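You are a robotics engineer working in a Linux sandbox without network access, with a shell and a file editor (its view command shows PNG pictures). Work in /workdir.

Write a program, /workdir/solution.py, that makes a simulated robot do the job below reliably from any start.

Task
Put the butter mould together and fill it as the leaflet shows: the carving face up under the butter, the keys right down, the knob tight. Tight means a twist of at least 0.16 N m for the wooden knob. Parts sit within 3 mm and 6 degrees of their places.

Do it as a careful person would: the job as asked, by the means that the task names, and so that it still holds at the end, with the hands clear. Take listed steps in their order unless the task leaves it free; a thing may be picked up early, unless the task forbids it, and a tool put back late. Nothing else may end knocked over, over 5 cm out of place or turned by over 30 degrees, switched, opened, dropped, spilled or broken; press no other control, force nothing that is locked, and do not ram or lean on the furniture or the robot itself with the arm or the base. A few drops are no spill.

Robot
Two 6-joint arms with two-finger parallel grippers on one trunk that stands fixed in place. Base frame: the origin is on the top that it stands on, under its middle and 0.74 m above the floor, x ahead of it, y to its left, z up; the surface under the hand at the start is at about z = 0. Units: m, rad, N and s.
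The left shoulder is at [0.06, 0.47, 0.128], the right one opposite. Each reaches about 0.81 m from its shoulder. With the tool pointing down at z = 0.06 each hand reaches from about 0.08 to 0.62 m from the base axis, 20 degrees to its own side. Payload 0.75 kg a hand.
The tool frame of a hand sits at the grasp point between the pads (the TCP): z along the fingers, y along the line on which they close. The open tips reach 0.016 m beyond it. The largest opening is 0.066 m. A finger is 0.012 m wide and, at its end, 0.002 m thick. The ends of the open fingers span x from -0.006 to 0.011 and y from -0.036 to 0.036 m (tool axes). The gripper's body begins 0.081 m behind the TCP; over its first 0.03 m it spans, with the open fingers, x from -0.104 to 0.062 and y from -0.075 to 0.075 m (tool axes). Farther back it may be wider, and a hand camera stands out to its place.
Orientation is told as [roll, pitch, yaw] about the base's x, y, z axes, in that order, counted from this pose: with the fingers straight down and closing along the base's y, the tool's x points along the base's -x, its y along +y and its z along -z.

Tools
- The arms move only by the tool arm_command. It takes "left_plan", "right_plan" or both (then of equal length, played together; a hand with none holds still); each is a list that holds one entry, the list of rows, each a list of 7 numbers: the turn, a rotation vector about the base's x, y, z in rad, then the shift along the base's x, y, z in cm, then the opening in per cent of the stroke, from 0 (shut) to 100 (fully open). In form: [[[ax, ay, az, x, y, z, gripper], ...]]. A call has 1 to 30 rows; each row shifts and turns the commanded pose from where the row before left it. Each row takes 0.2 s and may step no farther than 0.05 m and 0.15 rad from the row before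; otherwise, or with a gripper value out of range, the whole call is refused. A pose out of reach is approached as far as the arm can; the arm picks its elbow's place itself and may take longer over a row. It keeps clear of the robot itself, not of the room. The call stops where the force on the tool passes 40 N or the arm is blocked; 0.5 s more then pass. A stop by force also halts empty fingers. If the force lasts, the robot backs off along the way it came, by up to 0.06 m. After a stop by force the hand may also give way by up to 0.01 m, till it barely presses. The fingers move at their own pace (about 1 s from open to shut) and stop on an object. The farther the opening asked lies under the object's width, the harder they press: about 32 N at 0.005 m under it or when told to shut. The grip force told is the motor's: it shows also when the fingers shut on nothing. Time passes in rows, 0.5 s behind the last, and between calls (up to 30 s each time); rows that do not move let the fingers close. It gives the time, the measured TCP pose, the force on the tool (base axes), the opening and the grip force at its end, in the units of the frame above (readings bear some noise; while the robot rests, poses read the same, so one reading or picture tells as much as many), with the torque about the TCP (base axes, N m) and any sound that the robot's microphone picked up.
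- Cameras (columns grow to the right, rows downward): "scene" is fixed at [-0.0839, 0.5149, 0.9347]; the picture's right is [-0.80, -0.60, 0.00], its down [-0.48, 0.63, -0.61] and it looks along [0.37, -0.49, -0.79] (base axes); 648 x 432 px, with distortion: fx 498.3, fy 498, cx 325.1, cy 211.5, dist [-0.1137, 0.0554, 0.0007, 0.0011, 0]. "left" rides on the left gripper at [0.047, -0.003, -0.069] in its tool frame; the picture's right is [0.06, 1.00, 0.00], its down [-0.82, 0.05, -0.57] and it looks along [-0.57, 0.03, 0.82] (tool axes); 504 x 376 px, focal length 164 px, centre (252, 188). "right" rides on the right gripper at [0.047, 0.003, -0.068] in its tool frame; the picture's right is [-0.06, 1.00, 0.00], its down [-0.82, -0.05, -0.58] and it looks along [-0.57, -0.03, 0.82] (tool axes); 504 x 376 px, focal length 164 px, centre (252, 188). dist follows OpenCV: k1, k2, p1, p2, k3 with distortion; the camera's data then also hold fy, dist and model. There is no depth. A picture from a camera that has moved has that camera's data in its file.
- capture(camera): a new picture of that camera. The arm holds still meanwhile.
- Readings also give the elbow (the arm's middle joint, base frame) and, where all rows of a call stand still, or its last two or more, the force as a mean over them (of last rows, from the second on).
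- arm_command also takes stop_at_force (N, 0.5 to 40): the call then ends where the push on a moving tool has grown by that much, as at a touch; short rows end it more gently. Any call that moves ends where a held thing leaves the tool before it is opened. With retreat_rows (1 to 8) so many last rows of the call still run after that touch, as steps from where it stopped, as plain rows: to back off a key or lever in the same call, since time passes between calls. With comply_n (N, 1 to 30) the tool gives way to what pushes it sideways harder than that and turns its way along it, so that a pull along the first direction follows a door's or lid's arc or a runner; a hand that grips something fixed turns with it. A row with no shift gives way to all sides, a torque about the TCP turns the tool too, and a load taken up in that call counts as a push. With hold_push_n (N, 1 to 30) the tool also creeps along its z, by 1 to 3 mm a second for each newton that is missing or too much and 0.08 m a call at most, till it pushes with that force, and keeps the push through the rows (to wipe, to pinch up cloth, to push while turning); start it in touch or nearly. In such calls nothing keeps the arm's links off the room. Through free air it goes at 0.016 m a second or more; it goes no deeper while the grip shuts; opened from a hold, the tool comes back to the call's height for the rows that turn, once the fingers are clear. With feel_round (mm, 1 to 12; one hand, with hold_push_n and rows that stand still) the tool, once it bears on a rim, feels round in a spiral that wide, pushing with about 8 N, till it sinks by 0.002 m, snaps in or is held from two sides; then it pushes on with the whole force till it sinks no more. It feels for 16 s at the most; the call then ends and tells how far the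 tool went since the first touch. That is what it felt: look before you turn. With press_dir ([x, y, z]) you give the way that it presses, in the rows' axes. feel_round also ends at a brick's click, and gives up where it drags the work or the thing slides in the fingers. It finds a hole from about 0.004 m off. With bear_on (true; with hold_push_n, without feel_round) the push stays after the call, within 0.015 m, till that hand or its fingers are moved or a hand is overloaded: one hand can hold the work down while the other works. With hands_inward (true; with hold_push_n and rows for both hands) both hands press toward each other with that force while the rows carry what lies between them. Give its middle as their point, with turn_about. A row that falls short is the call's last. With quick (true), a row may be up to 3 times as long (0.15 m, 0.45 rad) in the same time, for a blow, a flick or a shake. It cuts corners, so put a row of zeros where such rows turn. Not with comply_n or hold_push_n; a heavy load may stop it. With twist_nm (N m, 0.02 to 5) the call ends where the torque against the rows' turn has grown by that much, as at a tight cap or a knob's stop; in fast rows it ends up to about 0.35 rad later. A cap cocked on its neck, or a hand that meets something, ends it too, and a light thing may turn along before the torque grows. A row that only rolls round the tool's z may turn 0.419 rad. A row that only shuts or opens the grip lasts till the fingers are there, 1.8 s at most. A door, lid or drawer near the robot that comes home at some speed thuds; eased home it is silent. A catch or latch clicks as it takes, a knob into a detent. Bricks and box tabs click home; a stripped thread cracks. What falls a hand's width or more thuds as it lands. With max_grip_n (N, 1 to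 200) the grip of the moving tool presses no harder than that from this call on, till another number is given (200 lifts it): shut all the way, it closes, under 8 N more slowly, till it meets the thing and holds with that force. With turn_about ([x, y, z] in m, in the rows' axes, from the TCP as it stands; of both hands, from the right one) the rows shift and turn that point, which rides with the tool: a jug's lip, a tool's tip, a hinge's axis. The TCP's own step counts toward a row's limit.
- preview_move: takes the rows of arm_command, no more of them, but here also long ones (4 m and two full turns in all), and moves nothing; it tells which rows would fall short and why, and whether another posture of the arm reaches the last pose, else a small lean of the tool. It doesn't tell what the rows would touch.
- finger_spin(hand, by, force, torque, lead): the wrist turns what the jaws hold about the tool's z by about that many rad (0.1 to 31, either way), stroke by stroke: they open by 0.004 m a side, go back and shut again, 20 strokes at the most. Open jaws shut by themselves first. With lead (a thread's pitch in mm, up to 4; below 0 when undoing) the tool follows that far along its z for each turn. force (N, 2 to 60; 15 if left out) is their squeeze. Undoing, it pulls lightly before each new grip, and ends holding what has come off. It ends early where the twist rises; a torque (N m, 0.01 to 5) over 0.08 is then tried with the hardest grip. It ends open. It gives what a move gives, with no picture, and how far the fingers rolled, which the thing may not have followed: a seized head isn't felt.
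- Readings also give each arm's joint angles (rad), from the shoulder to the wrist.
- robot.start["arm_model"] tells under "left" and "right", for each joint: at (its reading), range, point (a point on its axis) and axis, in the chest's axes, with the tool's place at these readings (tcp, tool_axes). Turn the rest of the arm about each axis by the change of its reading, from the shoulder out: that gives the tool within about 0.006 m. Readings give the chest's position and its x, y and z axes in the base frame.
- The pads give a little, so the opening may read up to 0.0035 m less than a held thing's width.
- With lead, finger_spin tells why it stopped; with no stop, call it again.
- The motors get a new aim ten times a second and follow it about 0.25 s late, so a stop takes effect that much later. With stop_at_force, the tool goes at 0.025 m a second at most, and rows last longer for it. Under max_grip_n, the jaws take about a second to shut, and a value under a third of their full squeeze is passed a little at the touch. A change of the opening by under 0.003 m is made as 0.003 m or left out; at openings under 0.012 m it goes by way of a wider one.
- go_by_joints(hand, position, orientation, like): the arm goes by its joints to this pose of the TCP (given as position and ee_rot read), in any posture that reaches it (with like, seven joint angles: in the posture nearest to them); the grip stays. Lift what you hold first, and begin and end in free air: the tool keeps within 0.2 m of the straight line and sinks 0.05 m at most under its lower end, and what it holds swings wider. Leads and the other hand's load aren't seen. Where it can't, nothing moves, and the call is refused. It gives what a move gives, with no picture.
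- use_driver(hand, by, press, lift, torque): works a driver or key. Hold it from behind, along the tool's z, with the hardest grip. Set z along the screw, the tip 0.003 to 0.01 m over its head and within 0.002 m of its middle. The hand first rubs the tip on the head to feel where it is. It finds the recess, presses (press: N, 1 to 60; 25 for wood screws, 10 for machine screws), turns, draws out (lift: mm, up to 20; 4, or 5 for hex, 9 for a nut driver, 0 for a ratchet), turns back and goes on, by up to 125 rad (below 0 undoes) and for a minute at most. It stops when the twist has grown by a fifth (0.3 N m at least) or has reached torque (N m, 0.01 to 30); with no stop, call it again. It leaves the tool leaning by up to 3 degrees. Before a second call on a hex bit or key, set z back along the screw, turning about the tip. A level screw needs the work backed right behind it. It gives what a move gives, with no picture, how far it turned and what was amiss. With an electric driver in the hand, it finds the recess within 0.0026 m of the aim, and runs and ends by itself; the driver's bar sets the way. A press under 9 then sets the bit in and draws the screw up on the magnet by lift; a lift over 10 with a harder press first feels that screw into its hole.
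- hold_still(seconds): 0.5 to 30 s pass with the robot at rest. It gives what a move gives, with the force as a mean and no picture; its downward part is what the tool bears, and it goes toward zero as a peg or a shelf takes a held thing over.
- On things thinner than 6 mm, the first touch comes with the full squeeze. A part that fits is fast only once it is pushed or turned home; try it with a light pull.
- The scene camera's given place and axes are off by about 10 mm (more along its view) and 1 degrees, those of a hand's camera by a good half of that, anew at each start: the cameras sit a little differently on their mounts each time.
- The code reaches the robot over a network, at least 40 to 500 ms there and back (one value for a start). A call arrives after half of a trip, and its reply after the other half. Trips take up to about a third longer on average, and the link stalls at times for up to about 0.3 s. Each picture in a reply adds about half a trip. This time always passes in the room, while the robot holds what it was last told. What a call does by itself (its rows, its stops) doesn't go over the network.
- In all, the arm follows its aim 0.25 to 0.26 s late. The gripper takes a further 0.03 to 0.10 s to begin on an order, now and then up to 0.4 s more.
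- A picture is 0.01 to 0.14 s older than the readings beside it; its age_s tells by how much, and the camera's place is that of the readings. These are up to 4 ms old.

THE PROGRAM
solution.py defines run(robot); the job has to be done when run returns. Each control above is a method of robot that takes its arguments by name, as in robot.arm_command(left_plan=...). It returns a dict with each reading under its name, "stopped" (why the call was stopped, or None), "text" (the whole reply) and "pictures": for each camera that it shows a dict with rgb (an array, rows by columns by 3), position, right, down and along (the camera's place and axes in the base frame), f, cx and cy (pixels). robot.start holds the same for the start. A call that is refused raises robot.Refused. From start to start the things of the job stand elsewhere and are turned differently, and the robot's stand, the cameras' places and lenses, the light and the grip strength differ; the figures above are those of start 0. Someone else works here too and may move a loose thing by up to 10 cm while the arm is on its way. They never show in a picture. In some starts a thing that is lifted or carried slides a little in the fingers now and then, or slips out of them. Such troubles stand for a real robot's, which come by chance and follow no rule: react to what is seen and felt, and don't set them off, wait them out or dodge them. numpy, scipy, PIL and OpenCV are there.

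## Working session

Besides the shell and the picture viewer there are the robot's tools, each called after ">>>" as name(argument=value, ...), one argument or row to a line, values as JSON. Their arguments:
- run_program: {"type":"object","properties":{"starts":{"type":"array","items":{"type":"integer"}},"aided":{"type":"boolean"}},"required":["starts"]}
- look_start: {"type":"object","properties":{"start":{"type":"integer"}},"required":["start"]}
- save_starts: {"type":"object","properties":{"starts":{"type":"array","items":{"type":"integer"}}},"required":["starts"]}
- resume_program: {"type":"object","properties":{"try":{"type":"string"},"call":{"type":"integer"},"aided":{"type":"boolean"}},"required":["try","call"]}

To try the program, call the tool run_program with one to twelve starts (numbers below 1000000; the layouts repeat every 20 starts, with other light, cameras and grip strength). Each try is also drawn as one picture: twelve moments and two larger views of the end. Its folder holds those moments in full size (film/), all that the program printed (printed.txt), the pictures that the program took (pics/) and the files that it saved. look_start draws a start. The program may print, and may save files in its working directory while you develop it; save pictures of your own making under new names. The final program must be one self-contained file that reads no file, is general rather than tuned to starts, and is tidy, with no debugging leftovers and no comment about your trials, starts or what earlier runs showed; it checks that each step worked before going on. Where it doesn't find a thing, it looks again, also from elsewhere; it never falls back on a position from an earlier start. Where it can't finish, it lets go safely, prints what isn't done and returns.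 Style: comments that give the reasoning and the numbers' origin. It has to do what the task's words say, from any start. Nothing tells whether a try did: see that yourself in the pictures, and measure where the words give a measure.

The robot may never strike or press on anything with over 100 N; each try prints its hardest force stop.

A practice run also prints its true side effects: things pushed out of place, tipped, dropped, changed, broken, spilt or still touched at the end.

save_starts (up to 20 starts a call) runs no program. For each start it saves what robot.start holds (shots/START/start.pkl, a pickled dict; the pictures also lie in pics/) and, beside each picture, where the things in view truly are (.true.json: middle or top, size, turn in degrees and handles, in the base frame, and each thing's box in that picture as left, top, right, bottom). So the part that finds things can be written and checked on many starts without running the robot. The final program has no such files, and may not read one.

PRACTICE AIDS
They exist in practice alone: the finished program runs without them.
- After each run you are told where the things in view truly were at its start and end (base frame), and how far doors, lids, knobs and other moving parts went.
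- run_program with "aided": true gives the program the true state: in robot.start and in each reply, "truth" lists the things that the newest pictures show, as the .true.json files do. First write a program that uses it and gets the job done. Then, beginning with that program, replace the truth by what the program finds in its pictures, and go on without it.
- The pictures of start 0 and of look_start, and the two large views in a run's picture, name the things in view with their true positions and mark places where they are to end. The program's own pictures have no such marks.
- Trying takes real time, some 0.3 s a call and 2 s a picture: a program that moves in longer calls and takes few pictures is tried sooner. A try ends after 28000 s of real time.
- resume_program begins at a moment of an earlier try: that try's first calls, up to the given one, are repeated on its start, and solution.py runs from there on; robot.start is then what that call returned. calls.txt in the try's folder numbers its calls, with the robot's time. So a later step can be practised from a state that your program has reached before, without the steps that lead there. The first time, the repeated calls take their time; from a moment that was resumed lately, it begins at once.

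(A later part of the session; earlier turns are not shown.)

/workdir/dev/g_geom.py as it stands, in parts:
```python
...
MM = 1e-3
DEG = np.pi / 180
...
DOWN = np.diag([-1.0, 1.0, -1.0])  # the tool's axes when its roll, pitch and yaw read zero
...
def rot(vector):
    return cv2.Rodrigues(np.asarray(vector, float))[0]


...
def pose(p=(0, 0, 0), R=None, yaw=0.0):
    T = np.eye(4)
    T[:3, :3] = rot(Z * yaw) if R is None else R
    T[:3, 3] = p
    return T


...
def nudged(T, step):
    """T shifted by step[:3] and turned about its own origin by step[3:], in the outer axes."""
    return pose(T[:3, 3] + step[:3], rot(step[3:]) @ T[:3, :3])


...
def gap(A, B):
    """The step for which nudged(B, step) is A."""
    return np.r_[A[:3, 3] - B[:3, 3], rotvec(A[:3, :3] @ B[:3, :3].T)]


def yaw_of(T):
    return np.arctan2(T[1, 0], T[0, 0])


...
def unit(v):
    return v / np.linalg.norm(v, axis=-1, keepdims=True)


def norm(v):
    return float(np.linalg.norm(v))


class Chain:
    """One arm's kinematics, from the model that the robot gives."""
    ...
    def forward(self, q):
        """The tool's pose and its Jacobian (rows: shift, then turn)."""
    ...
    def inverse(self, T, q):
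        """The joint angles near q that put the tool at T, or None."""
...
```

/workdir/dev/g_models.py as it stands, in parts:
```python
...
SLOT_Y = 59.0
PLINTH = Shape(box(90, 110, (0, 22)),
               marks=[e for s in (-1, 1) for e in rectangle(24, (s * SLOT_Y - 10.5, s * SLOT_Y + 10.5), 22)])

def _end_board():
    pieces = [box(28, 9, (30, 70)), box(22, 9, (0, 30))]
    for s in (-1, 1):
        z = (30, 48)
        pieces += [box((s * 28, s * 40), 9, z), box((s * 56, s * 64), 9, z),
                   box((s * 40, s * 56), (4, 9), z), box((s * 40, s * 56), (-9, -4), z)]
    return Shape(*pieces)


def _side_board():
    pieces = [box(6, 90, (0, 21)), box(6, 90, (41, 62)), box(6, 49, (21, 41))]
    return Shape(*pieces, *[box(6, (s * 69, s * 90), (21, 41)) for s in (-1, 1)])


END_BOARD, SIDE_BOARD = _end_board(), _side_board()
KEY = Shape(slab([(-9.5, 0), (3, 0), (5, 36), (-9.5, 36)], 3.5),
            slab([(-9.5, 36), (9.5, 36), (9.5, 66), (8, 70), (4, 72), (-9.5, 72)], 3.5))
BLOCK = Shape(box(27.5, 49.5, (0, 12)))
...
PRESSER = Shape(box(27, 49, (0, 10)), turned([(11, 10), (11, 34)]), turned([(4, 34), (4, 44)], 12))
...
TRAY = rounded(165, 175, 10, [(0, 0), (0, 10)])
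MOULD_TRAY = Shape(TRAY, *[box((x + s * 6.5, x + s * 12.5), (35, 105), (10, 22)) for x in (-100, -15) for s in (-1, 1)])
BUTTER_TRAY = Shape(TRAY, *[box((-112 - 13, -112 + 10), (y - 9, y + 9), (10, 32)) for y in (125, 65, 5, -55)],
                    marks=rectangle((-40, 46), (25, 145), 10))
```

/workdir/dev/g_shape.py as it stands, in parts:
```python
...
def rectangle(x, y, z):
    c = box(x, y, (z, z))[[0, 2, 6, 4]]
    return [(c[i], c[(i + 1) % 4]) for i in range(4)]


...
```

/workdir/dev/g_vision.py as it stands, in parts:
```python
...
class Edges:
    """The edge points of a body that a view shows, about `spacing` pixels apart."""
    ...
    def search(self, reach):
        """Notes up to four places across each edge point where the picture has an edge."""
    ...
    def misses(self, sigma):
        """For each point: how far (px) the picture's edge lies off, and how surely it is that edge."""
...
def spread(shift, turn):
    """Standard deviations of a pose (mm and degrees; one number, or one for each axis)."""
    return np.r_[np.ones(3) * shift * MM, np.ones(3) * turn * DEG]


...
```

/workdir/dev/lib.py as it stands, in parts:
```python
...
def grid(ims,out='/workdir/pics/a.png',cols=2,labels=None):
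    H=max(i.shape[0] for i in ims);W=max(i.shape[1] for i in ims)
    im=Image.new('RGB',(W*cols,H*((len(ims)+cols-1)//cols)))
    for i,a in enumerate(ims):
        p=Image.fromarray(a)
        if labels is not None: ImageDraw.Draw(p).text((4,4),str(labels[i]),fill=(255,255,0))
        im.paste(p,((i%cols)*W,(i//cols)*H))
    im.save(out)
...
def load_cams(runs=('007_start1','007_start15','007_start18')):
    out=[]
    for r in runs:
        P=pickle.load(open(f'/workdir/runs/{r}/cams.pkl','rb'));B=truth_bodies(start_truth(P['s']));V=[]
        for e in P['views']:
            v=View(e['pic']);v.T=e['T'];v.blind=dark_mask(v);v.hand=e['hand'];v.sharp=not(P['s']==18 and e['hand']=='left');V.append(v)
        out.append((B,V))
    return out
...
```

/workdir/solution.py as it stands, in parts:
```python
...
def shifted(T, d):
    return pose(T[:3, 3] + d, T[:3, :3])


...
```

View /workdir/pics/a.png

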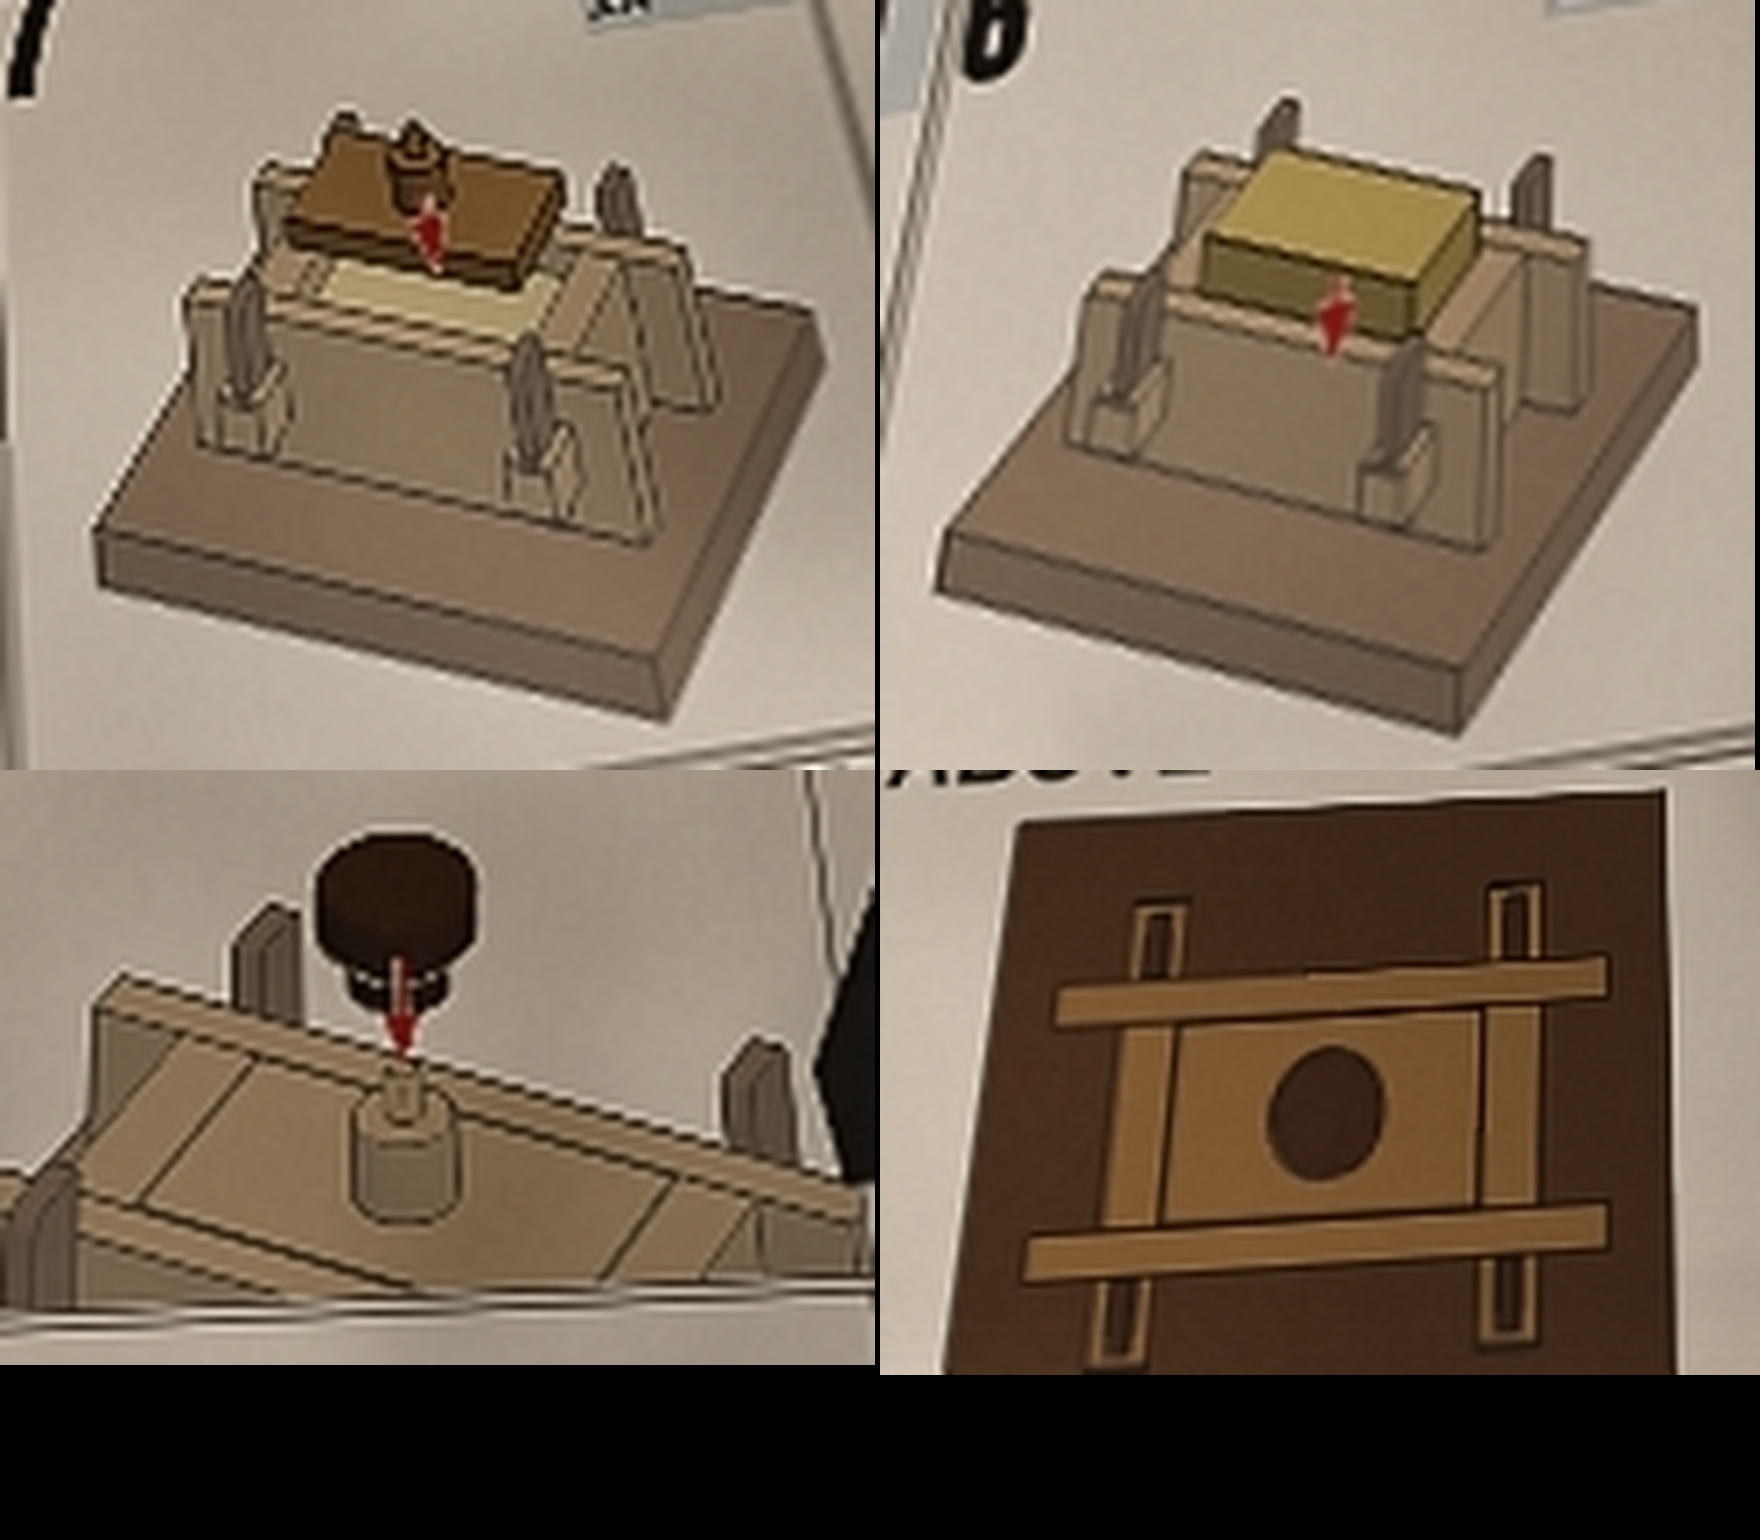

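```bash
cd /workdir && python3 -c "
import pickle
s=pickle.load(open('shots/1/start.pkl','rb'));m=s['arm_model']['left']
for k in m: print(k,m[k])
" && cat dev/g_geom.py > solution.py && cat >> solution.py <<'E'
import pickle
np.set_printoptions(linewidth=200,suppress=True,precision=2)
class A:
    def __init__(s,robot,h):
        s.r=robot;s.h=h;s.last=robot.start;s.ch=Chain(robot.start,h);s.cmd=s.T();s.g=100
    def T(s): return pose(s.last[s.h+'_position'],Rotation.from_euler('xyz',s.last[s.h+'_ee_rot']).as_matrix()@DOWN)
    def q(s): return s.ch.inverse(s.T(),np.array(s.last[s.h+'_joint angles'])[Chain.USED])
    def send(s,poses):
        rows=[]
        for T in poses:
            g=gap(T,s.cmd);rows.append([*map(float,g[3:]),*map(float,g[:3]*100),s.g]);s.cmd=T
        for i in range(0,len(rows),30): s.last=s.r.arm_command(**{s.h+'_plan':[rows[i:i+30]]})
    def line(s,T):
        g=gap(T,s.cmd);n=int(max(1,np.ceil(norm(g[:3])/0.04),np.ceil(norm(g[3:])/0.14)))
        return [nudged(s.cmd,g*(i+1)/n) for i in range(n)]
    def err(s):
        q=s.q();return (q-s.ch.inverse(s.cmd,q))*1000
def run(robot):
    L=A(robot,'left');R=A(robot,'right')
    R.send(R.line(pose([0.28,-0.45,0.2],DOWN)))
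    rng=np.random.default_rng(0);D=np.array([2.5,18,9,3.5,4,2.5])*1e-3*[1,1,-1,1,1,1]
    for P,yaw in(([0.335,0.07,0.12],0),([0.335,0.07,0.12],1.57)):
        T0=pose(P,rot(Z*yaw)@DOWN);L.send(L.line(T0));J=L.ch.forward(L.q())[1]
        print('q',L.q())
        for half,amps in((1,[0]*4),(1,[1.5]*12),(1,[2.5]*12),(1,np.linspace(4,1,12)),(2,[1.0]*6),(2,[1.5]*6),(2,np.linspace(2,0.8,8))):
            E=[];C=[]
            for k in range(6):
                dq=D*2*np.array([1,(-1)**k,(-1)**(k//2),1,1,1])*np.r_[(-1)**k,1,1,[(-1)**k]*3]
                L.send([nudged(T0,J@dq)]*4)
                L.send([T0]+[nudged(T0,J@D*a*(-1)**i) for i,a in enumerate(amps) for _ in range(half)]+[T0])
                E.append(L.err());C.append(gap(L.T(),T0)[:3]*1000)
            e=L.err();L.last=robot.hold_still(seconds=5)
            print(half,np.round(amps[0],1),np.round(amps[-1],1),'mean',np.mean(E,0).round(1),'sd',np.std(E,0).round(1),'xyz sd',np.std(C,0),'creep',(L.err()-e).round(1)[:3])
E
```

```text
at [0.89134, 0.22497, 0.0, 1.23098, 0.00105, 1.69768, 0.8889]
range [[-3.05433, 3.05433], [-1.81514, 1.22173], [0.0, 0.0], [0.03491, 3.10669], [-3.05433, 3.05433], [-1.8326, 2.19911], [-3.05433, 3.05433]]
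point [[0.06, 0.47, -0.048], [0.06, 0.47, 0.0], [0.06, 0.47, 0.0], [0.1385, 0.3728, 0.2792], [0.2634, 0.2182, 0.3021], [0.3258, 0.1409, 0.3136], [0.3249, 0.1418, 0.2088]]
axis [[0.0, 0.0, -1.0], [0.7779, 0.6283, 0.0], [0.0, 0.0, 0.0], [0.7779, 0.6283, 0.0], [-0.6242, 0.7728, -0.1146], [0.778, 0.6282, -0.0011], [0.0084, -0.0087, 0.9999]]
slides [False, False, False, False, False, False, False]
tcp [0.3242, 0.1427, 0.1138]
tool_axes [[-1.0, 0.0017, 0.0077], [0.0018, 1.0, 0.0087], [-0.0077, 0.0087, -0.9999]]
```

>>> run_program(
  starts=[1],
  aided=true,
)

```text
start 1: the program ran to its end; ended at 554 s after 185 calls; force stops 0; side effects: none; picture: runs/008_start1/film.png
truly, at the start (base frame, m): mould plinth middle [0.335, 0.015, 0.011], turned -90.0 degrees; end board middle [0.302, 0.25, 0.045], turned -90.0 degrees; side board middle [0.262, 0.38, 0.041], turned -90.0 degrees; end board middle [0.302, 0.18, 0.045], turned -90.0 degrees; side board middle [0.347, 0.38, 0.041], turned -90.0 degrees; walnut key middle [0.25, -0.155, 0.046], turned -90.0 degrees; walnut key middle [0.25, -0.215, 0.046], turned -90.0 degrees; walnut key middle [0.25, -0.275, 0.046], turned -90.0 degrees; walnut key middle [0.25, -0.335, 0.046], turned -90.0 degrees; carved block middle [0.453, 0.277, 0.016], turned 24.0 degrees; butter block middle [0.365, -0.195, 0.029], turned -90.0 degrees; presser plate middle [0.334, -0.331, 0.032], turned -70.0 degrees; wooden knob middle [0.472, -0.26, 0.027], turned -90.0 degrees; butter board middle [0.362, -0.28, 0.016], turned -90.0 degrees; mould board middle [0.362, 0.31, 0.011], turned -90.0 degrees; butter mould leaflet middle [0.636, 0.022, 0.133], turned -90.0 degrees
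truly, at the end (base frame, m): mould plinth middle [0.335, 0.015, 0.011], turned -90.0 degrees; end board middle [0.302, 0.25, 0.045], turned -90.0 degrees; side board middle [0.262, 0.38, 0.041], turned -90.0 degrees; end board middle [0.302, 0.18, 0.045], turned -90.0 degrees; side board middle [0.347, 0.38, 0.041], turned -90.0 degrees; walnut key middle [0.25, -0.155, 0.046], turned -90.0 degrees; walnut key middle [0.25, -0.215, 0.046], turned -90.0 degrees; walnut key middle [0.25, -0.275, 0.046], turned -90.0 degrees; walnut key middle [0.25, -0.335, 0.046], turned -90.0 degrees; carved block middle [0.453, 0.277, 0.016], turned 24.0 degrees; butter block middle [0.365, -0.195, 0.029], turned -90.0 degrees; presser plate middle [0.334, -0.331, 0.032], turned -70.0 degrees; wooden knob middle [0.472, -0.26, 0.027], turned -90.0 degrees; mould board middle [0.362, 0.31, 0.011], turned -90.0 degrees; butter board middle [0.362, -0.28, 0.016], turned -90.0 degrees; butter mould leaflet middle [0.636, 0.022, 0.133], turned -90.0 degrees
q [0.96 0.46 1.26 0.   1.42 0.96]
1 0 0 mean [ 0.5  2.4 14.1  0.7 -7.2 -0.5] sd [ 1.5 16.   6.1  2.7  3.4  2.1] xyz sd [1.63 1.34 8.29] creep [0.7 0.6 2.4]
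1 1.5 1.5 mean [ 1.2  1.6 17.7 -0.8 -8.7  3.3] sd [1.  7.8 7.9 1.3 4.2 0.9] xyz sd [0.97 0.93 2.33] creep [-0.4  0.2 -3.8]
1 2.5 2.5 mean [  0.6  -2.   22.7  -0.8 -11.6   3.7] sd [1.7 4.3 7.7 1.1 5.3 1.3] xyz sd [1.05 0.76 1.09] creep [ 1.   1.3 -5.2]
1 4.0 1.0 mean [ 0.1  1.  14.3 -0.2 -7.6  3.1] sd [1.8 3.  4.9 2.  4.  2. ] xyz sd [0.6  0.69 1.99] creep [-0.1  0.3 -4.2]
2 1.0 1.0 mean [-0.7  1.3 17.   1.4 -8.8  2.2] sd [1.3 4.9 5.1 2.4 3.8 2.4] xyz sd [0.58 0.74 2.35] creep [ 1.3 -0.4  2. ]
2 1.5 1.5 mean [ -0.1  -3.9  23.2   2.  -10.7   3.9] sd [1.2 2.4 3.9 2.1 2.2 1.4] xyz sd [0.71 0.7  0.39] creep [ 0.1 -1.2  0.9]
2 2.0 0.8 mean [-0.6 -1.8 14.6  1.8 -5.1  3.1] sd [0.9 3.5 2.9 0.7 3.5 2.4] xyz sd [0.35 0.45 2.23] creep [ 0.   1.1 -2.9]
q [ 0.97  0.47  1.26 -0.02  1.43  2.54]
1 0 0 mean [  7.1  11.3  -2.2 -21.1  19.1  13.7] sd [ 2.4 13.2  5.2  2.5  2.6  2.6] xyz sd [1.21 1.32 6.32] creep [ 0.8 -0.3  2.1]
1 1.5 1.5 mean [  6.3  10.6  -2.  -20.3  21.9  10. ] sd [1.6 5.4 4.3 0.5 4.7 1.4] xyz sd [1.02 0.53 3.5 ] creep [-0.8 -0.9  1. ]
1 2.5 2.5 mean [  4.2  11.4  -5.2 -20.6  21.7   9.2] sd [1.3 2.6 5.4 0.7 3.2 1.3] xyz sd [0.61 1.09 0.95] creep [ 0.9  0.6 -6.8]
1 4.0 1.0 mean [  4.1  13.7  -4.7 -17.4  21.4  10. ] sd [2.3 3.6 5.2 1.1 3.9 2.3] xyz sd [1.06 0.64 2.8 ] creep [ 1.4 -1.9 -2.4]
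2 1.0 1.0 mean [  2.3  15.8 -12.3 -17.2  23.    7.7] sd [0.9 4.2 5.1 1.3 3.  1.6] xyz sd [0.39 0.84 2.59] creep [-0.3 -0.5 -1.6]
2 1.5 1.5 mean [  0.9  16.4 -11.4 -17.   22.3   7.7] sd [2.2 4.6 6.7 1.  3.5 3.1] xyz sd [1.36 0.46 0.78] creep [ 1.8  0.7 -4.9]
2 2.0 0.8 mean [ -1.8  16.7 -19.6 -16.1  29.6   3.4] sd [1.6 3.9 6.7 1.3 4.3 1.5] xyz sd [0.53 1.19 2.26] creep [ 0.7 -0.7  1.9]
```

```bash
cd /workdir && python3 - <<'E'
s=open('solution.py').read()
s=s[:s.index('def run(robot)')]+'''
def run(robot):
    L=A(robot,'left');R=A(robot,'right');log=[]
    R.send(R.line(pose([0.28,-0.45,0.2],DOWN)))
    D=np.array([2.5,18,9,3.5,4,2.5])*1e-3*[1,1,-1,1,1,1]
    def rec(tag): log.append((tag,L.cmd.copy(),L.T(),np.array(L.last['left_joint angles'])[Chain.USED],L.last['left_contact_force'],L.last['t']))
    T0=pose([0.335,0.07,0.12],DOWN);L.send(L.line(T0));J=L.ch.forward(L.q())[1];rec('arrive')
    for k in range(10):
        L.last=robot.hold_still(seconds=[0.5,1,2,4,8,16,30,30,30,30][k]);rec('hold')
    for k in range(6):
        L.send([T0]*3);rec('zero')
    for k in range(8):
        L.send([T0]+[nudged(T0,J@D*1.5*(-1)**i) for i in range(6) for _ in range(2)]+[T0]);rec('dither')
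    for k in range(8):
        L.send([T0]+[nudged(T0,J@(D*[1,1,-1,1,1,1])*1.5*(-1)**i) for i in range(6) for _ in range(2)]+[T0]);rec('dither2')
    for k in range(4):
        L.last=robot.hold_still(seconds=3);rec('hold')
    pickle.dump((log,robot.start),open('log.pkl','wb'))
'''
open('solution.py','w').write(s)
E
cat > dev/t6.py <<'E'
exec(open('/workdir/dev/lib.py').read())
log,st=pickle.load(open(sys.argv[1]+'/log.pkl','rb'));ch=Chain(st,'left')
np.set_printoptions(formatter={'float':lambda v:f'{v:5.1f}'})
for tag,c,T,q,f,t in log:
    qc=ch.inverse(c,q);g=gap(T,c)*1000
    print(f'{tag:8s}{t:5.0f}',g,'q',(q-qc)*1000,'F',np.array(f))
E
```

```text
(no output)
```

>>> run_program(
  starts=[1],
  aided=true,
)

```text
start 1: the program ran to its end; ended at 253 s after 38 calls; force stops 0; side effects: none; picture: runs/009_start1/film.png
truly, at the start (base frame, m): mould plinth middle [0.335, 0.015, 0.011], turned -90.0 degrees; end board middle [0.302, 0.25, 0.045], turned -90.0 degrees; side board middle [0.262, 0.38, 0.041], turned -90.0 degrees; end board middle [0.302, 0.18, 0.045], turned -90.0 degrees; side board middle [0.347, 0.38, 0.041], turned -90.0 degrees; walnut key middle [0.25, -0.155, 0.046], turned -90.0 degrees; walnut key middle [0.25, -0.215, 0.046], turned -90.0 degrees; walnut key middle [0.25, -0.275, 0.046], turned -90.0 degrees; walnut key middle [0.25, -0.335, 0.046], turned -90.0 degrees; carved block middle [0.453, 0.277, 0.016], turned 24.0 degrees; butter block middle [0.365, -0.195, 0.029], turned -90.0 degrees; presser plate middle [0.334, -0.331, 0.032], turned -70.0 degrees; wooden knob middle [0.472, -0.26, 0.027], turned -90.0 degrees; butter board middle [0.362, -0.28, 0.016], turned -90.0 degrees; mould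 board middle [0.362, 0.31, 0.011], turned -90.0 degrees; butter mould leaflet middle [0.636, 0.022, 0.133], turned -90.0 degrees
truly, at the end (base frame, m): mould plinth middle [0.335, 0.015, 0.011], turned -90.0 degrees; end board middle [0.302, 0.25, 0.045], turned -90.0 degrees; side board middle [0.262, 0.38, 0.041], turned -90.0 degrees; end board middle [0.302, 0.18, 0.045], turned -90.0 degrees; side board middle [0.347, 0.38, 0.041], turned -90.0 degrees; walnut key middle [0.25, -0.155, 0.046], turned -90.0 degrees; walnut key middle [0.25, -0.215, 0.046], turned -90.0 degrees; walnut key middle [0.25, -0.275, 0.046], turned -90.0 degrees; walnut key middle [0.25, -0.335, 0.046], turned -90.0 degrees; carved block middle [0.453, 0.277, 0.016], turned 24.0 degrees; butter block middle [0.365, -0.195, 0.029], turned -90.0 degrees; presser plate middle [0.334, -0.331, 0.032], turned -70.0 degrees; wooden knob middle [0.472, -0.26, 0.027], turned -90.0 degrees; mould board middle [0.362, 0.31, 0.011], turned -90.0 degrees; butter board middle [0.362, -0.28, 0.016], turned -90.0 degrees; butter mould leaflet middle [0.636, 0.022, 0.133], turned -90.0 degrees
```

```bash
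cd /workdir && python3 dev/t6.py runs/009_start1
```

```text
arrive      4 [ -0.2   3.2   4.1   2.0   2.0  -2.0] q [ -3.4 -10.8   3.6   1.4   8.2  -4.5] F [ -4.3   7.1  -0.9]
hold        6 [ -0.5   2.2   3.2  -0.0  -0.0  -2.0] q [ -1.4  -8.8   2.6   1.4   6.2  -4.5] F [ -4.3   7.7  -0.2]
hold        8 [ -0.4   1.8   3.3  -0.0  -0.0  -2.0] q [ -1.4  -7.8   2.6   1.4   6.2  -4.5] F [ -4.5   5.3  -0.5]
hold       11 [ -0.2   1.3   3.4  -2.0   0.0  -2.0] q [ -1.4  -7.8   0.6   1.4   5.2  -2.5] F [ -3.4   4.7  -0.2]
hold       16 [ -0.1   0.8   3.1  -2.0   0.0  -2.0] q [ -1.4  -5.8  -1.4   1.4   5.2  -2.5] F [ -1.8   3.6   0.3]
hold       25 [ -0.1   0.3   2.3  -2.0   0.0  -2.0] q [  0.6  -3.8  -1.4   1.4   3.2  -2.5] F [ -1.0   2.0   0.7]
hold       42 [ -0.2  -0.2   1.1  -0.0  -0.0  -2.0] q [  0.6  -0.8  -3.4   1.4   3.2  -2.5] F [ -1.1   1.2  -0.2]
hold       73 [ -0.3  -0.3  -0.4   2.0   2.0  -2.0] q [  0.6   3.2  -3.4   1.4   3.2  -2.5] F [ -0.5   1.2   0.4]
hold      104 [ -0.2  -0.2  -1.1   4.0   4.0  -2.0] q [  0.6   4.2  -3.4   1.4   3.2  -2.5] F [ -0.1   0.6   0.4]
hold      135 [ -0.3  -0.2  -1.5   4.0   4.0  -2.0] q [  0.6   4.2  -3.4   1.4   3.2  -0.5] F [  0.1   0.5  -0.3]
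hold      166 [ -0.3  -0.2  -1.6   4.0   4.0  -2.0] q [  0.6   4.2  -3.4   1.4   3.2  -0.5] F [ -0.3   0.2   0.8]
zero      168 [ -0.3  -0.2  -1.6   4.0   4.0  -2.0] q [  0.6   4.2  -3.4   1.4   3.2  -0.5] F [  0.5  -0.2   0.2]
zero      170 [ -0.3  -0.2  -1.6   4.0   4.0  -2.0] q [  0.6   4.2  -3.4   1.4   3.2  -0.5] F [ -0.1   0.7  -0.4]
zero      171 [ -0.3  -0.2  -1.6   4.0   4.0  -2.0] q [  0.6   4.2  -3.4   1.4   3.2  -0.5] F [ -0.7   0.0  -0.7]
zero      173 [ -0.3  -0.2  -1.6   4.0   4.0  -2.0] q [  0.6   4.2  -3.4   1.4   3.2  -0.5] F [  0.1   0.1  -0.7]
zero      174 [ -0.3   0.0  -1.6   4.0   4.0  -2.0] q [  0.6   4.2  -3.4   1.4   3.2  -0.5] F [ -0.5  -0.2  -0.2]
zero      176 [ -0.3   0.0  -1.6   4.0   4.0  -2.0] q [  0.6   4.2  -3.4   1.4   3.2  -0.5] F [  0.6  -0.7  -0.5]
dither    180 [ -2.5   2.6  -3.7   7.0   0.0   0.0] q [  1.6  -7.8  23.6  -2.6 -10.8   2.5] F [  0.7  -0.8   1.3]
dither    184 [ -2.0   3.7  -6.6   9.0   4.0   2.0] q [  0.6  -3.8  28.6  -2.6 -13.8   1.5] F [  3.7  -4.9   1.0]
dither    187 [ -0.5   3.4  -6.0   9.0   7.0   4.0] q [ -3.4  -0.8  19.6   1.4  -7.8   1.5] F [ -2.9   3.8  -3.0]
dither    191 [ -1.8   3.9  -6.4   7.0   5.0   5.0] q [ -1.4  -3.8  30.6   1.4 -15.8   2.5] F [ -2.1   4.6  -2.2]
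dither    195 [ -2.7   1.2  -2.8   9.0   3.0   4.0] q [  3.6  -2.8  12.6  -2.6  -1.8   8.5] F [ -0.7   1.3  -2.0]
dither    199 [ -1.5   1.6  -3.8  10.0   3.0   3.0] q [  1.6   3.2   9.6  -2.6  -0.8   4.5] F [  3.2  -5.3   1.1]
dither    202 [ -1.1   2.6  -4.0   9.0   4.0  -0.0] q [  0.6  -0.8  16.6  -2.6  -5.8  -0.5] F [ -1.2   1.3  -1.4]
dither    206 [ -0.9   0.4  -4.1   9.0   4.0  -2.0] q [  1.6   6.2   3.6  -2.6  -0.8   1.5] F [  3.5  -5.6   0.6]
dither2   210 [ -1.1   0.1  -3.2   4.0   0.0   0.0] q [  1.6   1.2   7.6  -2.6  -7.8   4.5] F [  3.9  -6.5   1.7]
dither2   214 [  0.1   1.4  -2.0   2.0   0.0   2.0] q [ -1.4  -0.8   7.6  -2.6  -5.8   1.5] F [  1.2  -0.6  -0.4]
dither2   218 [ -1.6   2.2  -0.4   2.0  -3.0   2.0] q [  1.6  -8.8  17.6  -2.6  -8.8   4.5] F [  1.9  -3.6   1.5]
dither2   222 [ -0.4   0.4  -2.6   3.0  -2.0   2.0] q [  1.6   1.2   7.6  -3.6  -5.8   4.5] F [ -0.9   0.9  -0.6]
dither2   225 [ -1.7   2.0  -2.8   2.0  -2.0   0.0] q [  1.6  -7.8  21.6  -2.6 -13.8   2.5] F [  3.6  -4.1   1.5]
dither2   229 [ -1.7   3.4  -4.8   3.0  -2.0   3.0] q [  0.6  -8.8  31.6  -3.6 -19.8   2.5] F [  4.1  -6.4   2.2]
dither2   233 [ -1.3   1.4  -3.0   5.0  -2.0   2.0] q [  1.6  -2.8  14.6  -3.6  -7.8   4.5] F [  5.1  -6.5   1.9]
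dither2   237 [ -0.1   2.7  -0.3   0.0  -2.0   5.0] q [ -1.4  -7.8  14.6  -2.6  -5.8   2.5] F [ -1.6   2.3  -1.6]
hold      241 [ -0.5   2.6  -0.4   2.0  -2.0   4.0] q [ -1.4  -7.8  14.6  -2.6  -5.8   2.5] F [ -0.4   0.8  -0.2]
hold      245 [ -0.6   2.6  -0.6   2.0   0.0   4.0] q [ -1.4  -7.8  14.6  -2.6  -5.8   2.5] F [ -0.5   0.2  -0.9]
hold      249 [ -0.8   2.6  -0.6   2.0   0.0   4.0] q [ -1.4  -7.8  14.6  -2.6  -3.8   2.5] F [  0.2   0.6   0.2]
hold      253 [ -0.9   2.5  -0.6   3.0   0.0   3.0] q [ -1.4  -7.8  14.6  -2.6  -3.8   2.5] F [  0.1   0.6  -0.3]
```

```bash
cd /workdir && python3 - <<'E'
s=open('solution.py').read()
s=s[:s.index('def run(robot)')]+'''
def run(robot):
    L=A(robot,'left');R=A(robot,'right');log=[]
    R.send(R.line(pose([0.28,-0.45,0.2],DOWN)))
    D=np.array([2.5,18,9,3.5,4,2.5])*1e-3*[1,1,-1,1,1,1]
    def rec(tag):
        for k in range(3): L.last=robot.hold_still(seconds=30)
        log.append((tag,L.cmd.copy(),L.T(),np.array(L.last['left_joint angles'])[Chain.USED],L.last['left_contact_force'],L.last['t']))
    T0=pose([0.335,0.07,0.12],DOWN);L.send(L.line(T0));J=L.ch.forward(L.q())[1];rec('arrive')
    r=np.array([0.57,-0.82,0]);t=np.array([0.82,0.57,0])
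    for tag,d in(('rad+',np.r_[r*0.01,0,0,0]),('rad-',np.r_[-r*0.01,0,0,0]),('z+',np.r_[Z*0.01,0,0,0]),('z-',np.r_[-Z*0.01,0,0,0]),('pit+',np.r_[0,0,0,t*0.03]),('pit-',np.r_[0,0,0,-t*0.03])):
        for k in range(2):
            L.send([nudged(T0,d)]*2+[T0]*(1+k*3));rec(tag)
    for k in range(3):
        L.send([T0]+[nudged(T0,J@D*1.5*(-1)**i) for i in range(6) for _ in range(2)]+[T0]);rec('dither')
    for k in range(3):
        L.send([T0]+[nudged(T0,J@D*1.5*(-1)**i) for i in range(6) for _ in range(2)]+[T0]*4);rec('dither4')
    for k in range(6):
        L.send([shifted(L.cmd,t*0.0003)]);rec('step.3')
    pickle.dump((log,robot.start),open('log.pkl','wb'))
'''
open('solution.py','w').write(s)
E
```

```text
(no output)
```

>>> run_program(
  starts=[1],
  aided=true,
)

```text
start 1: the program ran to its end; ended at 2384 s after 101 calls; force stops 0; side effects: none; picture: runs/010_start1/film.png
truly, at the start (base frame, m): mould plinth middle [0.335, 0.015, 0.011], turned -90.0 degrees; end board middle [0.302, 0.25, 0.045], turned -90.0 degrees; side board middle [0.262, 0.38, 0.041], turned -90.0 degrees; end board middle [0.302, 0.18, 0.045], turned -90.0 degrees; side board middle [0.347, 0.38, 0.041], turned -90.0 degrees; walnut key middle [0.25, -0.155, 0.046], turned -90.0 degrees; walnut key middle [0.25, -0.215, 0.046], turned -90.0 degrees; walnut key middle [0.25, -0.275, 0.046], turned -90.0 degrees; walnut key middle [0.25, -0.335, 0.046], turned -90.0 degrees; carved block middle [0.453, 0.277, 0.016], turned 24.0 degrees; butter block middle [0.365, -0.195, 0.029], turned -90.0 degrees; presser plate middle [0.334, -0.331, 0.032], turned -70.0 degrees; wooden knob middle [0.472, -0.26, 0.027], turned -90.0 degrees; butter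 board middle [0.362, -0.28, 0.016], turned -90.0 degrees; mould board middle [0.362, 0.31, 0.011], turned -90.0 degrees; butter mould leaflet middle [0.636, 0.022, 0.133], turned -90.0 degrees
truly, at the end (base frame, m): mould plinth middle [0.335, 0.015, 0.011], turned -90.0 degrees; end board middle [0.302, 0.25, 0.045], turned -90.0 degrees; side board middle [0.262, 0.38, 0.041], turned -90.0 degrees; end board middle [0.302, 0.18, 0.045], turned -90.0 degrees; side board middle [0.347, 0.38, 0.041], turned -90.0 degrees; walnut key middle [0.25, -0.155, 0.046], turned -90.0 degrees; walnut key middle [0.25, -0.215, 0.046], turned -90.0 degrees; walnut key middle [0.25, -0.275, 0.046], turned -90.0 degrees; walnut key middle [0.25, -0.335, 0.046], turned -90.0 degrees; carved block middle [0.453, 0.277, 0.016], turned 24.0 degrees; butter block middle [0.365, -0.195, 0.029], turned -90.0 degrees; presser plate middle [0.334, -0.331, 0.032], turned -70.0 degrees; wooden knob middle [0.472, -0.26, 0.027], turned -90.0 degrees; mould board middle [0.362, 0.31, 0.011], turned -90.0 degrees; butter board middle [0.362, -0.28, 0.016], turned -90.0 degrees; butter mould leaflet middle [0.636, 0.022, 0.133], turned -90.0 degrees
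```

```bash
cd /workdir && python3 dev/t6.py runs/010_start1; head -c 600 runs/010_start1/calls.txt
```

```text
arrive     97 [ -0.4  -0.1  -1.2   2.0   4.0  -2.0] q [  0.6   3.2  -3.4   1.4   3.2  -2.5] F [ -0.8   0.0   0.1]
rad+      192 [ -0.9   1.4  -3.3   5.0   5.0  -0.0] q [ -1.4   1.2   9.6   1.4  -3.8  -0.5] F [  0.3  -1.0   0.3]
rad+      287 [ -2.1   2.3  -2.9   5.0   5.0  -0.0] q [  0.6  -3.8  17.6   1.4  -5.8  -0.5] F [  0.4  -0.6  -0.6]
rad-      382 [ -1.3   2.2  -1.4   2.0   4.0  -0.0] q [ -1.4  -5.8  12.6   1.4  -3.8  -0.5] F [  0.3   0.3   0.2]
rad-      477 [ -0.9   1.4  -0.4   4.0   4.0  -0.0] q [ -1.4  -2.8   5.6   1.4   1.2  -0.5] F [  0.0   0.2   0.1]
z+        572 [ -1.3   1.9  -2.1   4.0   4.0  -0.0] q [  0.6  -3.8  14.6   1.4  -5.8  -0.5] F [  0.1   0.0  -0.1]
z+        667 [ -2.1   2.0  -3.0   4.0   4.0  -0.0] q [  0.6  -5.8  17.6   1.4  -8.8  -0.5] F [  0.0  -0.9   0.0]
z-        762 [ -2.2   2.2  -2.8   3.0   4.0  -0.0] q [  0.6  -5.8  19.6   1.4  -8.8  -0.5] F [  0.1   0.0  -0.5]
z-        857 [ -3.1   2.8  -2.4   3.0   4.0  -0.0] q [  1.6  -8.8  23.6   1.4  -8.8   1.5] F [  0.8  -0.9  -0.7]
pit+      951 [ -2.3   2.6  -2.6   2.0   4.0  -0.0] q [  0.6  -8.8  23.6   1.4 -10.8  -0.5] F [  0.0  -0.1  -0.2]
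pit+     1046 [ -1.2   1.8  -2.0   2.0   2.0  -0.0] q [  0.6  -3.8  14.6   1.4  -7.8  -0.5] F [  0.4  -0.5  -0.3]
pit-     1141 [ -1.8   2.1  -2.5   0.0   0.0   0.0] q [  0.6  -8.8  23.6   1.4 -13.8  -0.5] F [ -0.3   0.5  -1.0]
pit-     1236 [ -1.5   1.7  -1.3   4.0   2.0  -0.0] q [  0.6  -3.8  12.6  -0.6  -3.8   1.5] F [ -0.3   0.3  -0.3]
dither   1333 [ -1.5   2.5  -2.0   0.0   0.0   0.0] q [  0.6  -8.8  21.6  -0.6 -12.8  -0.5] F [ -0.6  -0.7  -0.1]
dither   1430 [ -1.3   0.7  -1.4   5.0   3.0  -0.0] q [  1.6  -0.8   3.6  -0.6  -0.8   1.5] F [ -0.4   0.3  -0.3]
dither   1527 [ -2.0   0.9  -2.2   5.0   2.0  -2.0] q [  3.6  -2.8  10.6  -2.6  -3.8   1.5] F [ -0.2   0.7   0.3]
dither4  1624 [ -1.3   2.1  -2.1   5.0   5.0   2.0] q [ -1.4  -3.8  12.6   1.4  -1.8   1.5] F [  0.0   0.1   0.0]
dither4  1722 [ -2.6   2.4  -2.7   0.0   0.0   3.0] q [  1.6 -10.8  26.6  -0.6 -15.8   4.5] F [ -0.5  -1.1   1.0]
dither4  1819 [ -1.5   0.8  -0.8   3.0   2.0   4.0] q [  1.6  -2.8   5.6  -0.6  -0.8   4.5] F [ -0.4  -0.1   0.1]
step.3   1913 [ -1.0   0.8  -1.2   3.0   2.0   4.0] q [  1.2  -0.8   5.6  -0.6  -1.8   5.1] F [  0.2   0.3  -0.5]
step.3   2007 [ -1.3   0.7  -1.3   3.0   2.0   4.0] q [  1.8  -0.8   5.6  -0.6  -1.8   5.7] F [  0.3   1.2  -0.5]
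step.3   2102 [ -1.3   1.5  -1.9   3.0   2.0   4.0] q [  0.4  -3.8  12.6  -0.6  -3.8   4.4] F [ -0.7  -0.1  -0.8]
step.3   2196 [ -1.6   1.3  -1.8   3.0   2.0   4.0] q [  1.1  -3.8  12.6  -0.6  -5.8   5.0] F [ -0.7   0.3   0.0]
step.3   2290 [ -1.8   1.1  -1.8   3.0   2.0   4.0] q [  1.7  -3.8  12.6  -0.6  -5.8   5.6] F [ -0.5   0.4   0.0]
step.3   2384 [ -2.0   1.7  -1.3   3.0   2.0   4.0] q [  0.3  -5.8  14.6  -0.6  -3.8   5.2] F [  0.6  -0.1   0.8]
1 2.6 s arm_command
2 4.4 s arm_command
3 35.4 s hold_still
4 66.4 s hold_still
5 97.3 s hold_still
6 98.9 s arm_command
7 129.9 s hold_still
8 161.0 s hold_still
9 192.0 s hold_still
10 194.2 s arm_command
11 225.2 s hold_still
12 256.2 s hold_still
13 287.2 s hold_still
14 288.8 s arm_command
15 319.8 s hold_still
16 350.8 s hold_still
17 381.8 s hold_still
18 384.1 s arm_command
19 415.1 s hold_still
20 446.0 s hold_still
21 477.0 s hold_still
22 478.6 s arm_command
23 509.6 s hold_still
24 540.6 s hold_still
25 571.7 s hold_still
26 573.8 s arm_command
27 604.8 s hold_still
28 635.8 s hold
```

```bash
cd /workdir && python3 - <<'E'
s=open('dev/g_models.py').read()
s=s.replace("rectangle(24, (s * SLOT_Y - 10.5, s * SLOT_Y + 10.5), 22)","rectangle(28.5, (s * SLOT_Y - 9.5, s * SLOT_Y + 9.5), 22)")
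s=s.replace("pieces = [box(28, 9, (30, 70)), box(22, 9, (0, 30))]","pieces = [box(28, 9, (0, 70))]").replace("z = (30, 48)","z = (30, 50)")
s=s.replace("""[box(6, 90, (0, 21)), box(6, 90, (41, 62)), box(6, 49, (21, 41))]""","[box(6, 90, (0, 21)), box(6, 90, (43, 62)), box(6, 49.3, (21, 43))]").replace("box(6, (s * 69, s * 90), (21, 41))","box(6, (s * 68.7, s * 90), (21, 43))")
s=s.replace("(35, 105), (10, 22)","(30, 110), (10, 22)").replace("box((-112 - 13, -112 + 10)","box((-112 - 16, -112 + 8)").replace("(25, 145)","(25, 152)")
open('dev/g_models.py','w').write(s)
E
cat > dev/t7.py <<'E'
exec(open('/workdir/dev/lib.py').read())
S=load_cams()
names={PLINTH:'plinth',END_BOARD:'end',SIDE_BOARD:'side',BLOCK:'block',PRESSER:'presser',MOULD_TRAY:'mtray',BUTTER_TRAY:'btray',KEY:'key'}
rows={s:[] for s in names};fs=[]
for B,V in S:
    V=[v for v in V if v.sharp]
    for it in range(2):
        for b in B:
            if b.shape is not PLINTH: fit(V,[b],{b:spread([1,1,0.01],[0.01,0.01,1] if b.shape is not KEY else 2)},(3,2),hiding=[o for o in B if o is not b])
        for v in V: fit([v],B,{v:spread(1,0.3)},(2,))
    print([(names[b.shape],(b.T[:2,3]*1000).round(1).tolist(),round(yaw_of(b.T)/DEG,1)) for b in B if b.shape in(SIDE_BOARD,MOULD_TRAY,BUTTER_TRAY,KEY)])
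    for v in V:
        for b in B:
            if b.shape in names:
                e=Edges(v,b,[o for o in B if o is not b],2)
                if len(e):
                    e.search(4);off,sure,slope,w=e.misses(1.2);rows[b.shape].append((e.index,off,sure,slope@b.T[:3,:3]*MM))
pickle.dump([[v.T for v in V] for B,V in S],open('dev/viewT.pkl','wb'))
for s,r in rows.items():
    idx,off,sure,slope=(np.concatenate(a) for a in zip(*r));P=s.points[idx]*1000;D=unit(s.steps[idx]);ok=np.abs(D).max(1)>0.999
    cols={}
    for ax in range(3):
        sym=ax<2 and s not in(MOULD_TRAY,BUTTER_TRAY,KEY) or (ax==1 and s is KEY)
        lev=(np.abs(P[:,ax]) if sym else P[:,ax]).round(1);m=ok&(np.abs(D[:,ax])<0.01)
        for l in np.unique(lev[m]):
            mm=m&(lev==l)
            if sure[mm].sum()>60: cols['xyz'[ax],l]=mm*slope[:,ax]*(np.sign(P[:,ax]) if sym else 1)
    A=np.array(list(cols.values())).T;w=sure*ok
    for it in range(5):
        x=np.linalg.solve((A.T*w)@A+3*np.eye(len(cols)),(A.T*w)@off);w=sure*ok/(1+((off-A@x)/0.5)**2)
    print(names[s],' '.join(f'{k[0]}{k[1]:g}>{k[1]+d:.2f}' for k,d in zip(cols,x)))
E
time OMP_NUM_THREADS=1 python3 dev/t7.py
```

```text
[('side', [261.9, 380.3], np.float64(-0.0)), ('side', [347.1, 380.3], np.float64(-0.0)), ('key', [249.6, -155.0], np.float64(-0.5)), ('key', [249.8, -215.1], np.float64(-1.0)), ('key', [249.8, -274.8], np.float64(-0.4)), ('key', [249.2, -335.5], np.float64(0.3)), ('btray', [362.2, -280.4], np.float64(0.0)), ('mtray', [362.1, 310.3], np.float64(-0.0))]
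[('side', [261.9, 430.3], np.float64(-0.0)), ('side', [347.1, 430.4], np.float64(-0.0)), ('key', [249.6, -105.5], np.float64(0.2)), ('key', [249.7, -164.8], np.float64(-0.1)), ('key', [249.5, -225.4], np.float64(-0.4)), ('key', [250.0, -285.3], np.float64(0.3)), ('btray', [362.3, -230.3], np.float64(0.0)), ('mtray', [362.0, 360.3], np.float64(-0.0))]
[('side', [262.0, 380.4], np.float64(-0.1)), ('side', [346.7, 380.0], np.float64(0.0)), ('key', [249.7, -154.8], np.float64(-0.3)), ('key', [249.6, -215.1], np.float64(-0.1)), ('key', [249.9, -275.1], np.float64(-0.2)), ('key', [249.6, -335.4], np.float64(0.7)), ('btray', [362.2, -280.4], np.float64(0.0)), ('mtray', [361.9, 310.6], np.float64(0.1))]
plinth x28.5>28.65 x90>89.87 y49.5>49.33 y68.5>68.60 y110>109.89 z0>0.40 z22>22.02
end x28>27.94 x40>39.18 x56>54.82 x64>63.82 y4>4.06 y9>8.92 z0>0.70 z30>28.97 z50>50.10 z70>70.12
side x6>5.93 y49.3>49.48 y68.7>68.69 y90>89.97 z0>0.70 z21>20.02 z43>43.17 z62>62.04
block x27.5>27.25 y49.5>49.35 z0>0.60 z12>11.72
presser x0>-0.17 x2>1.99 x2.8>2.83 x3.5>3.27 x5.5>5.49 x7.8>7.79 x9.5>9.47 x10.6>10.42 x11>10.81 x27>27.15 y0>0.01 y2>2.04 y2.8>2.78 y3.5>3.28 y4>3.80 y5.5>5.56 y7.8>7.86 y9.5>9.54 y10.6>10.52 y11>11.09 y49>49.07 z0>0.26 z10>10.84
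mtray x-165>-165.05 x-112.5>-113.19 x-106.5>-106.53 x-93.5>-93.41 x-87.5>-87.13 x-27.5>-28.32 x-21.5>-21.28 x-8.5>-8.29 x-2.5>-1.91 x165>165.12 y-175>-174.97 y-172.1>-171.21 y-168.8>-168.24 y30>30.18 y110>110.01 y175>175.08 z0>0.63 z10>9.79 z22>22.13
btray x-165>-165.15 x-128>-127.37 x-104>-103.64 x-40>-40.15 x46>45.66 x165>165.11 y-175>-174.95 y-64>-64.72 y-46>-45.04 y-4>-4.51 y14>14.93 y25>24.37 y56>55.57 y74>74.83 y116>115.57 y134>134.79 y152>150.45 y175>175.04 z0>1.50 z10>9.90 z32>32.02
key x-9.5>-9.48 x8>8.34 x9.5>9.25 y3.5>3.42 z36>34.99 z66>66.75 z70>69.94 z72>72.03
real	0m52.223s
user	0m50.537s
sys	0m1.853s
```

```bash
cd /workdir && cat > dev/t5.py <<'E'
exec(open('/workdir/dev/lib.py').read())
P=pickle.load(open('runs/006_start15/log.pkl','rb'))
F=[e for e in P['log'] if e['tag'].startswith('finger')]
print([(e['tag'],e['hand'],e['read'][e['hand']+'_grip_width']) for e in F])
F=[e for e in F if e['hand']=='left']
def g(e): return cv2.resize((255*(np.array(e['pic']['rgb'])[90:]/255.)**0.5).astype(np.uint8),None,fx=1.8,fy=1.8,interpolation=cv2.INTER_CUBIC)
idx=np.linspace(0,len(F)-1,4).round().astype(int)
grid([g(F[i]) for i in idx],labels=[F[i]['tag'] for i in idx])
E
python3 dev/t5.py
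```

```text
[('finger100', 'left', 0.066), ('finger75', 'left', 0.0499), ('finger50', 'left', 0.0329), ('finger25', 'left', 0.0161), ('finger0', 'left', 0.0), ('finger0', 'left', 0.0), ('finger30', 'left', 0.02), ('finger60', 'left', 0.04), ('finger100', 'left', 0.066), ('finger100', 'right', 0.066), ('finger75', 'right', 0.0499), ('finger50', 'right', 0.0329), ('finger25', 'right', 0.0161), ('finger0', 'right', 0.0), ('finger0', 'right', 0.0), ('finger30', 'right', 0.02), ('finger60', 'right', 0.04), ('finger100', 'right', 0.066)]
```

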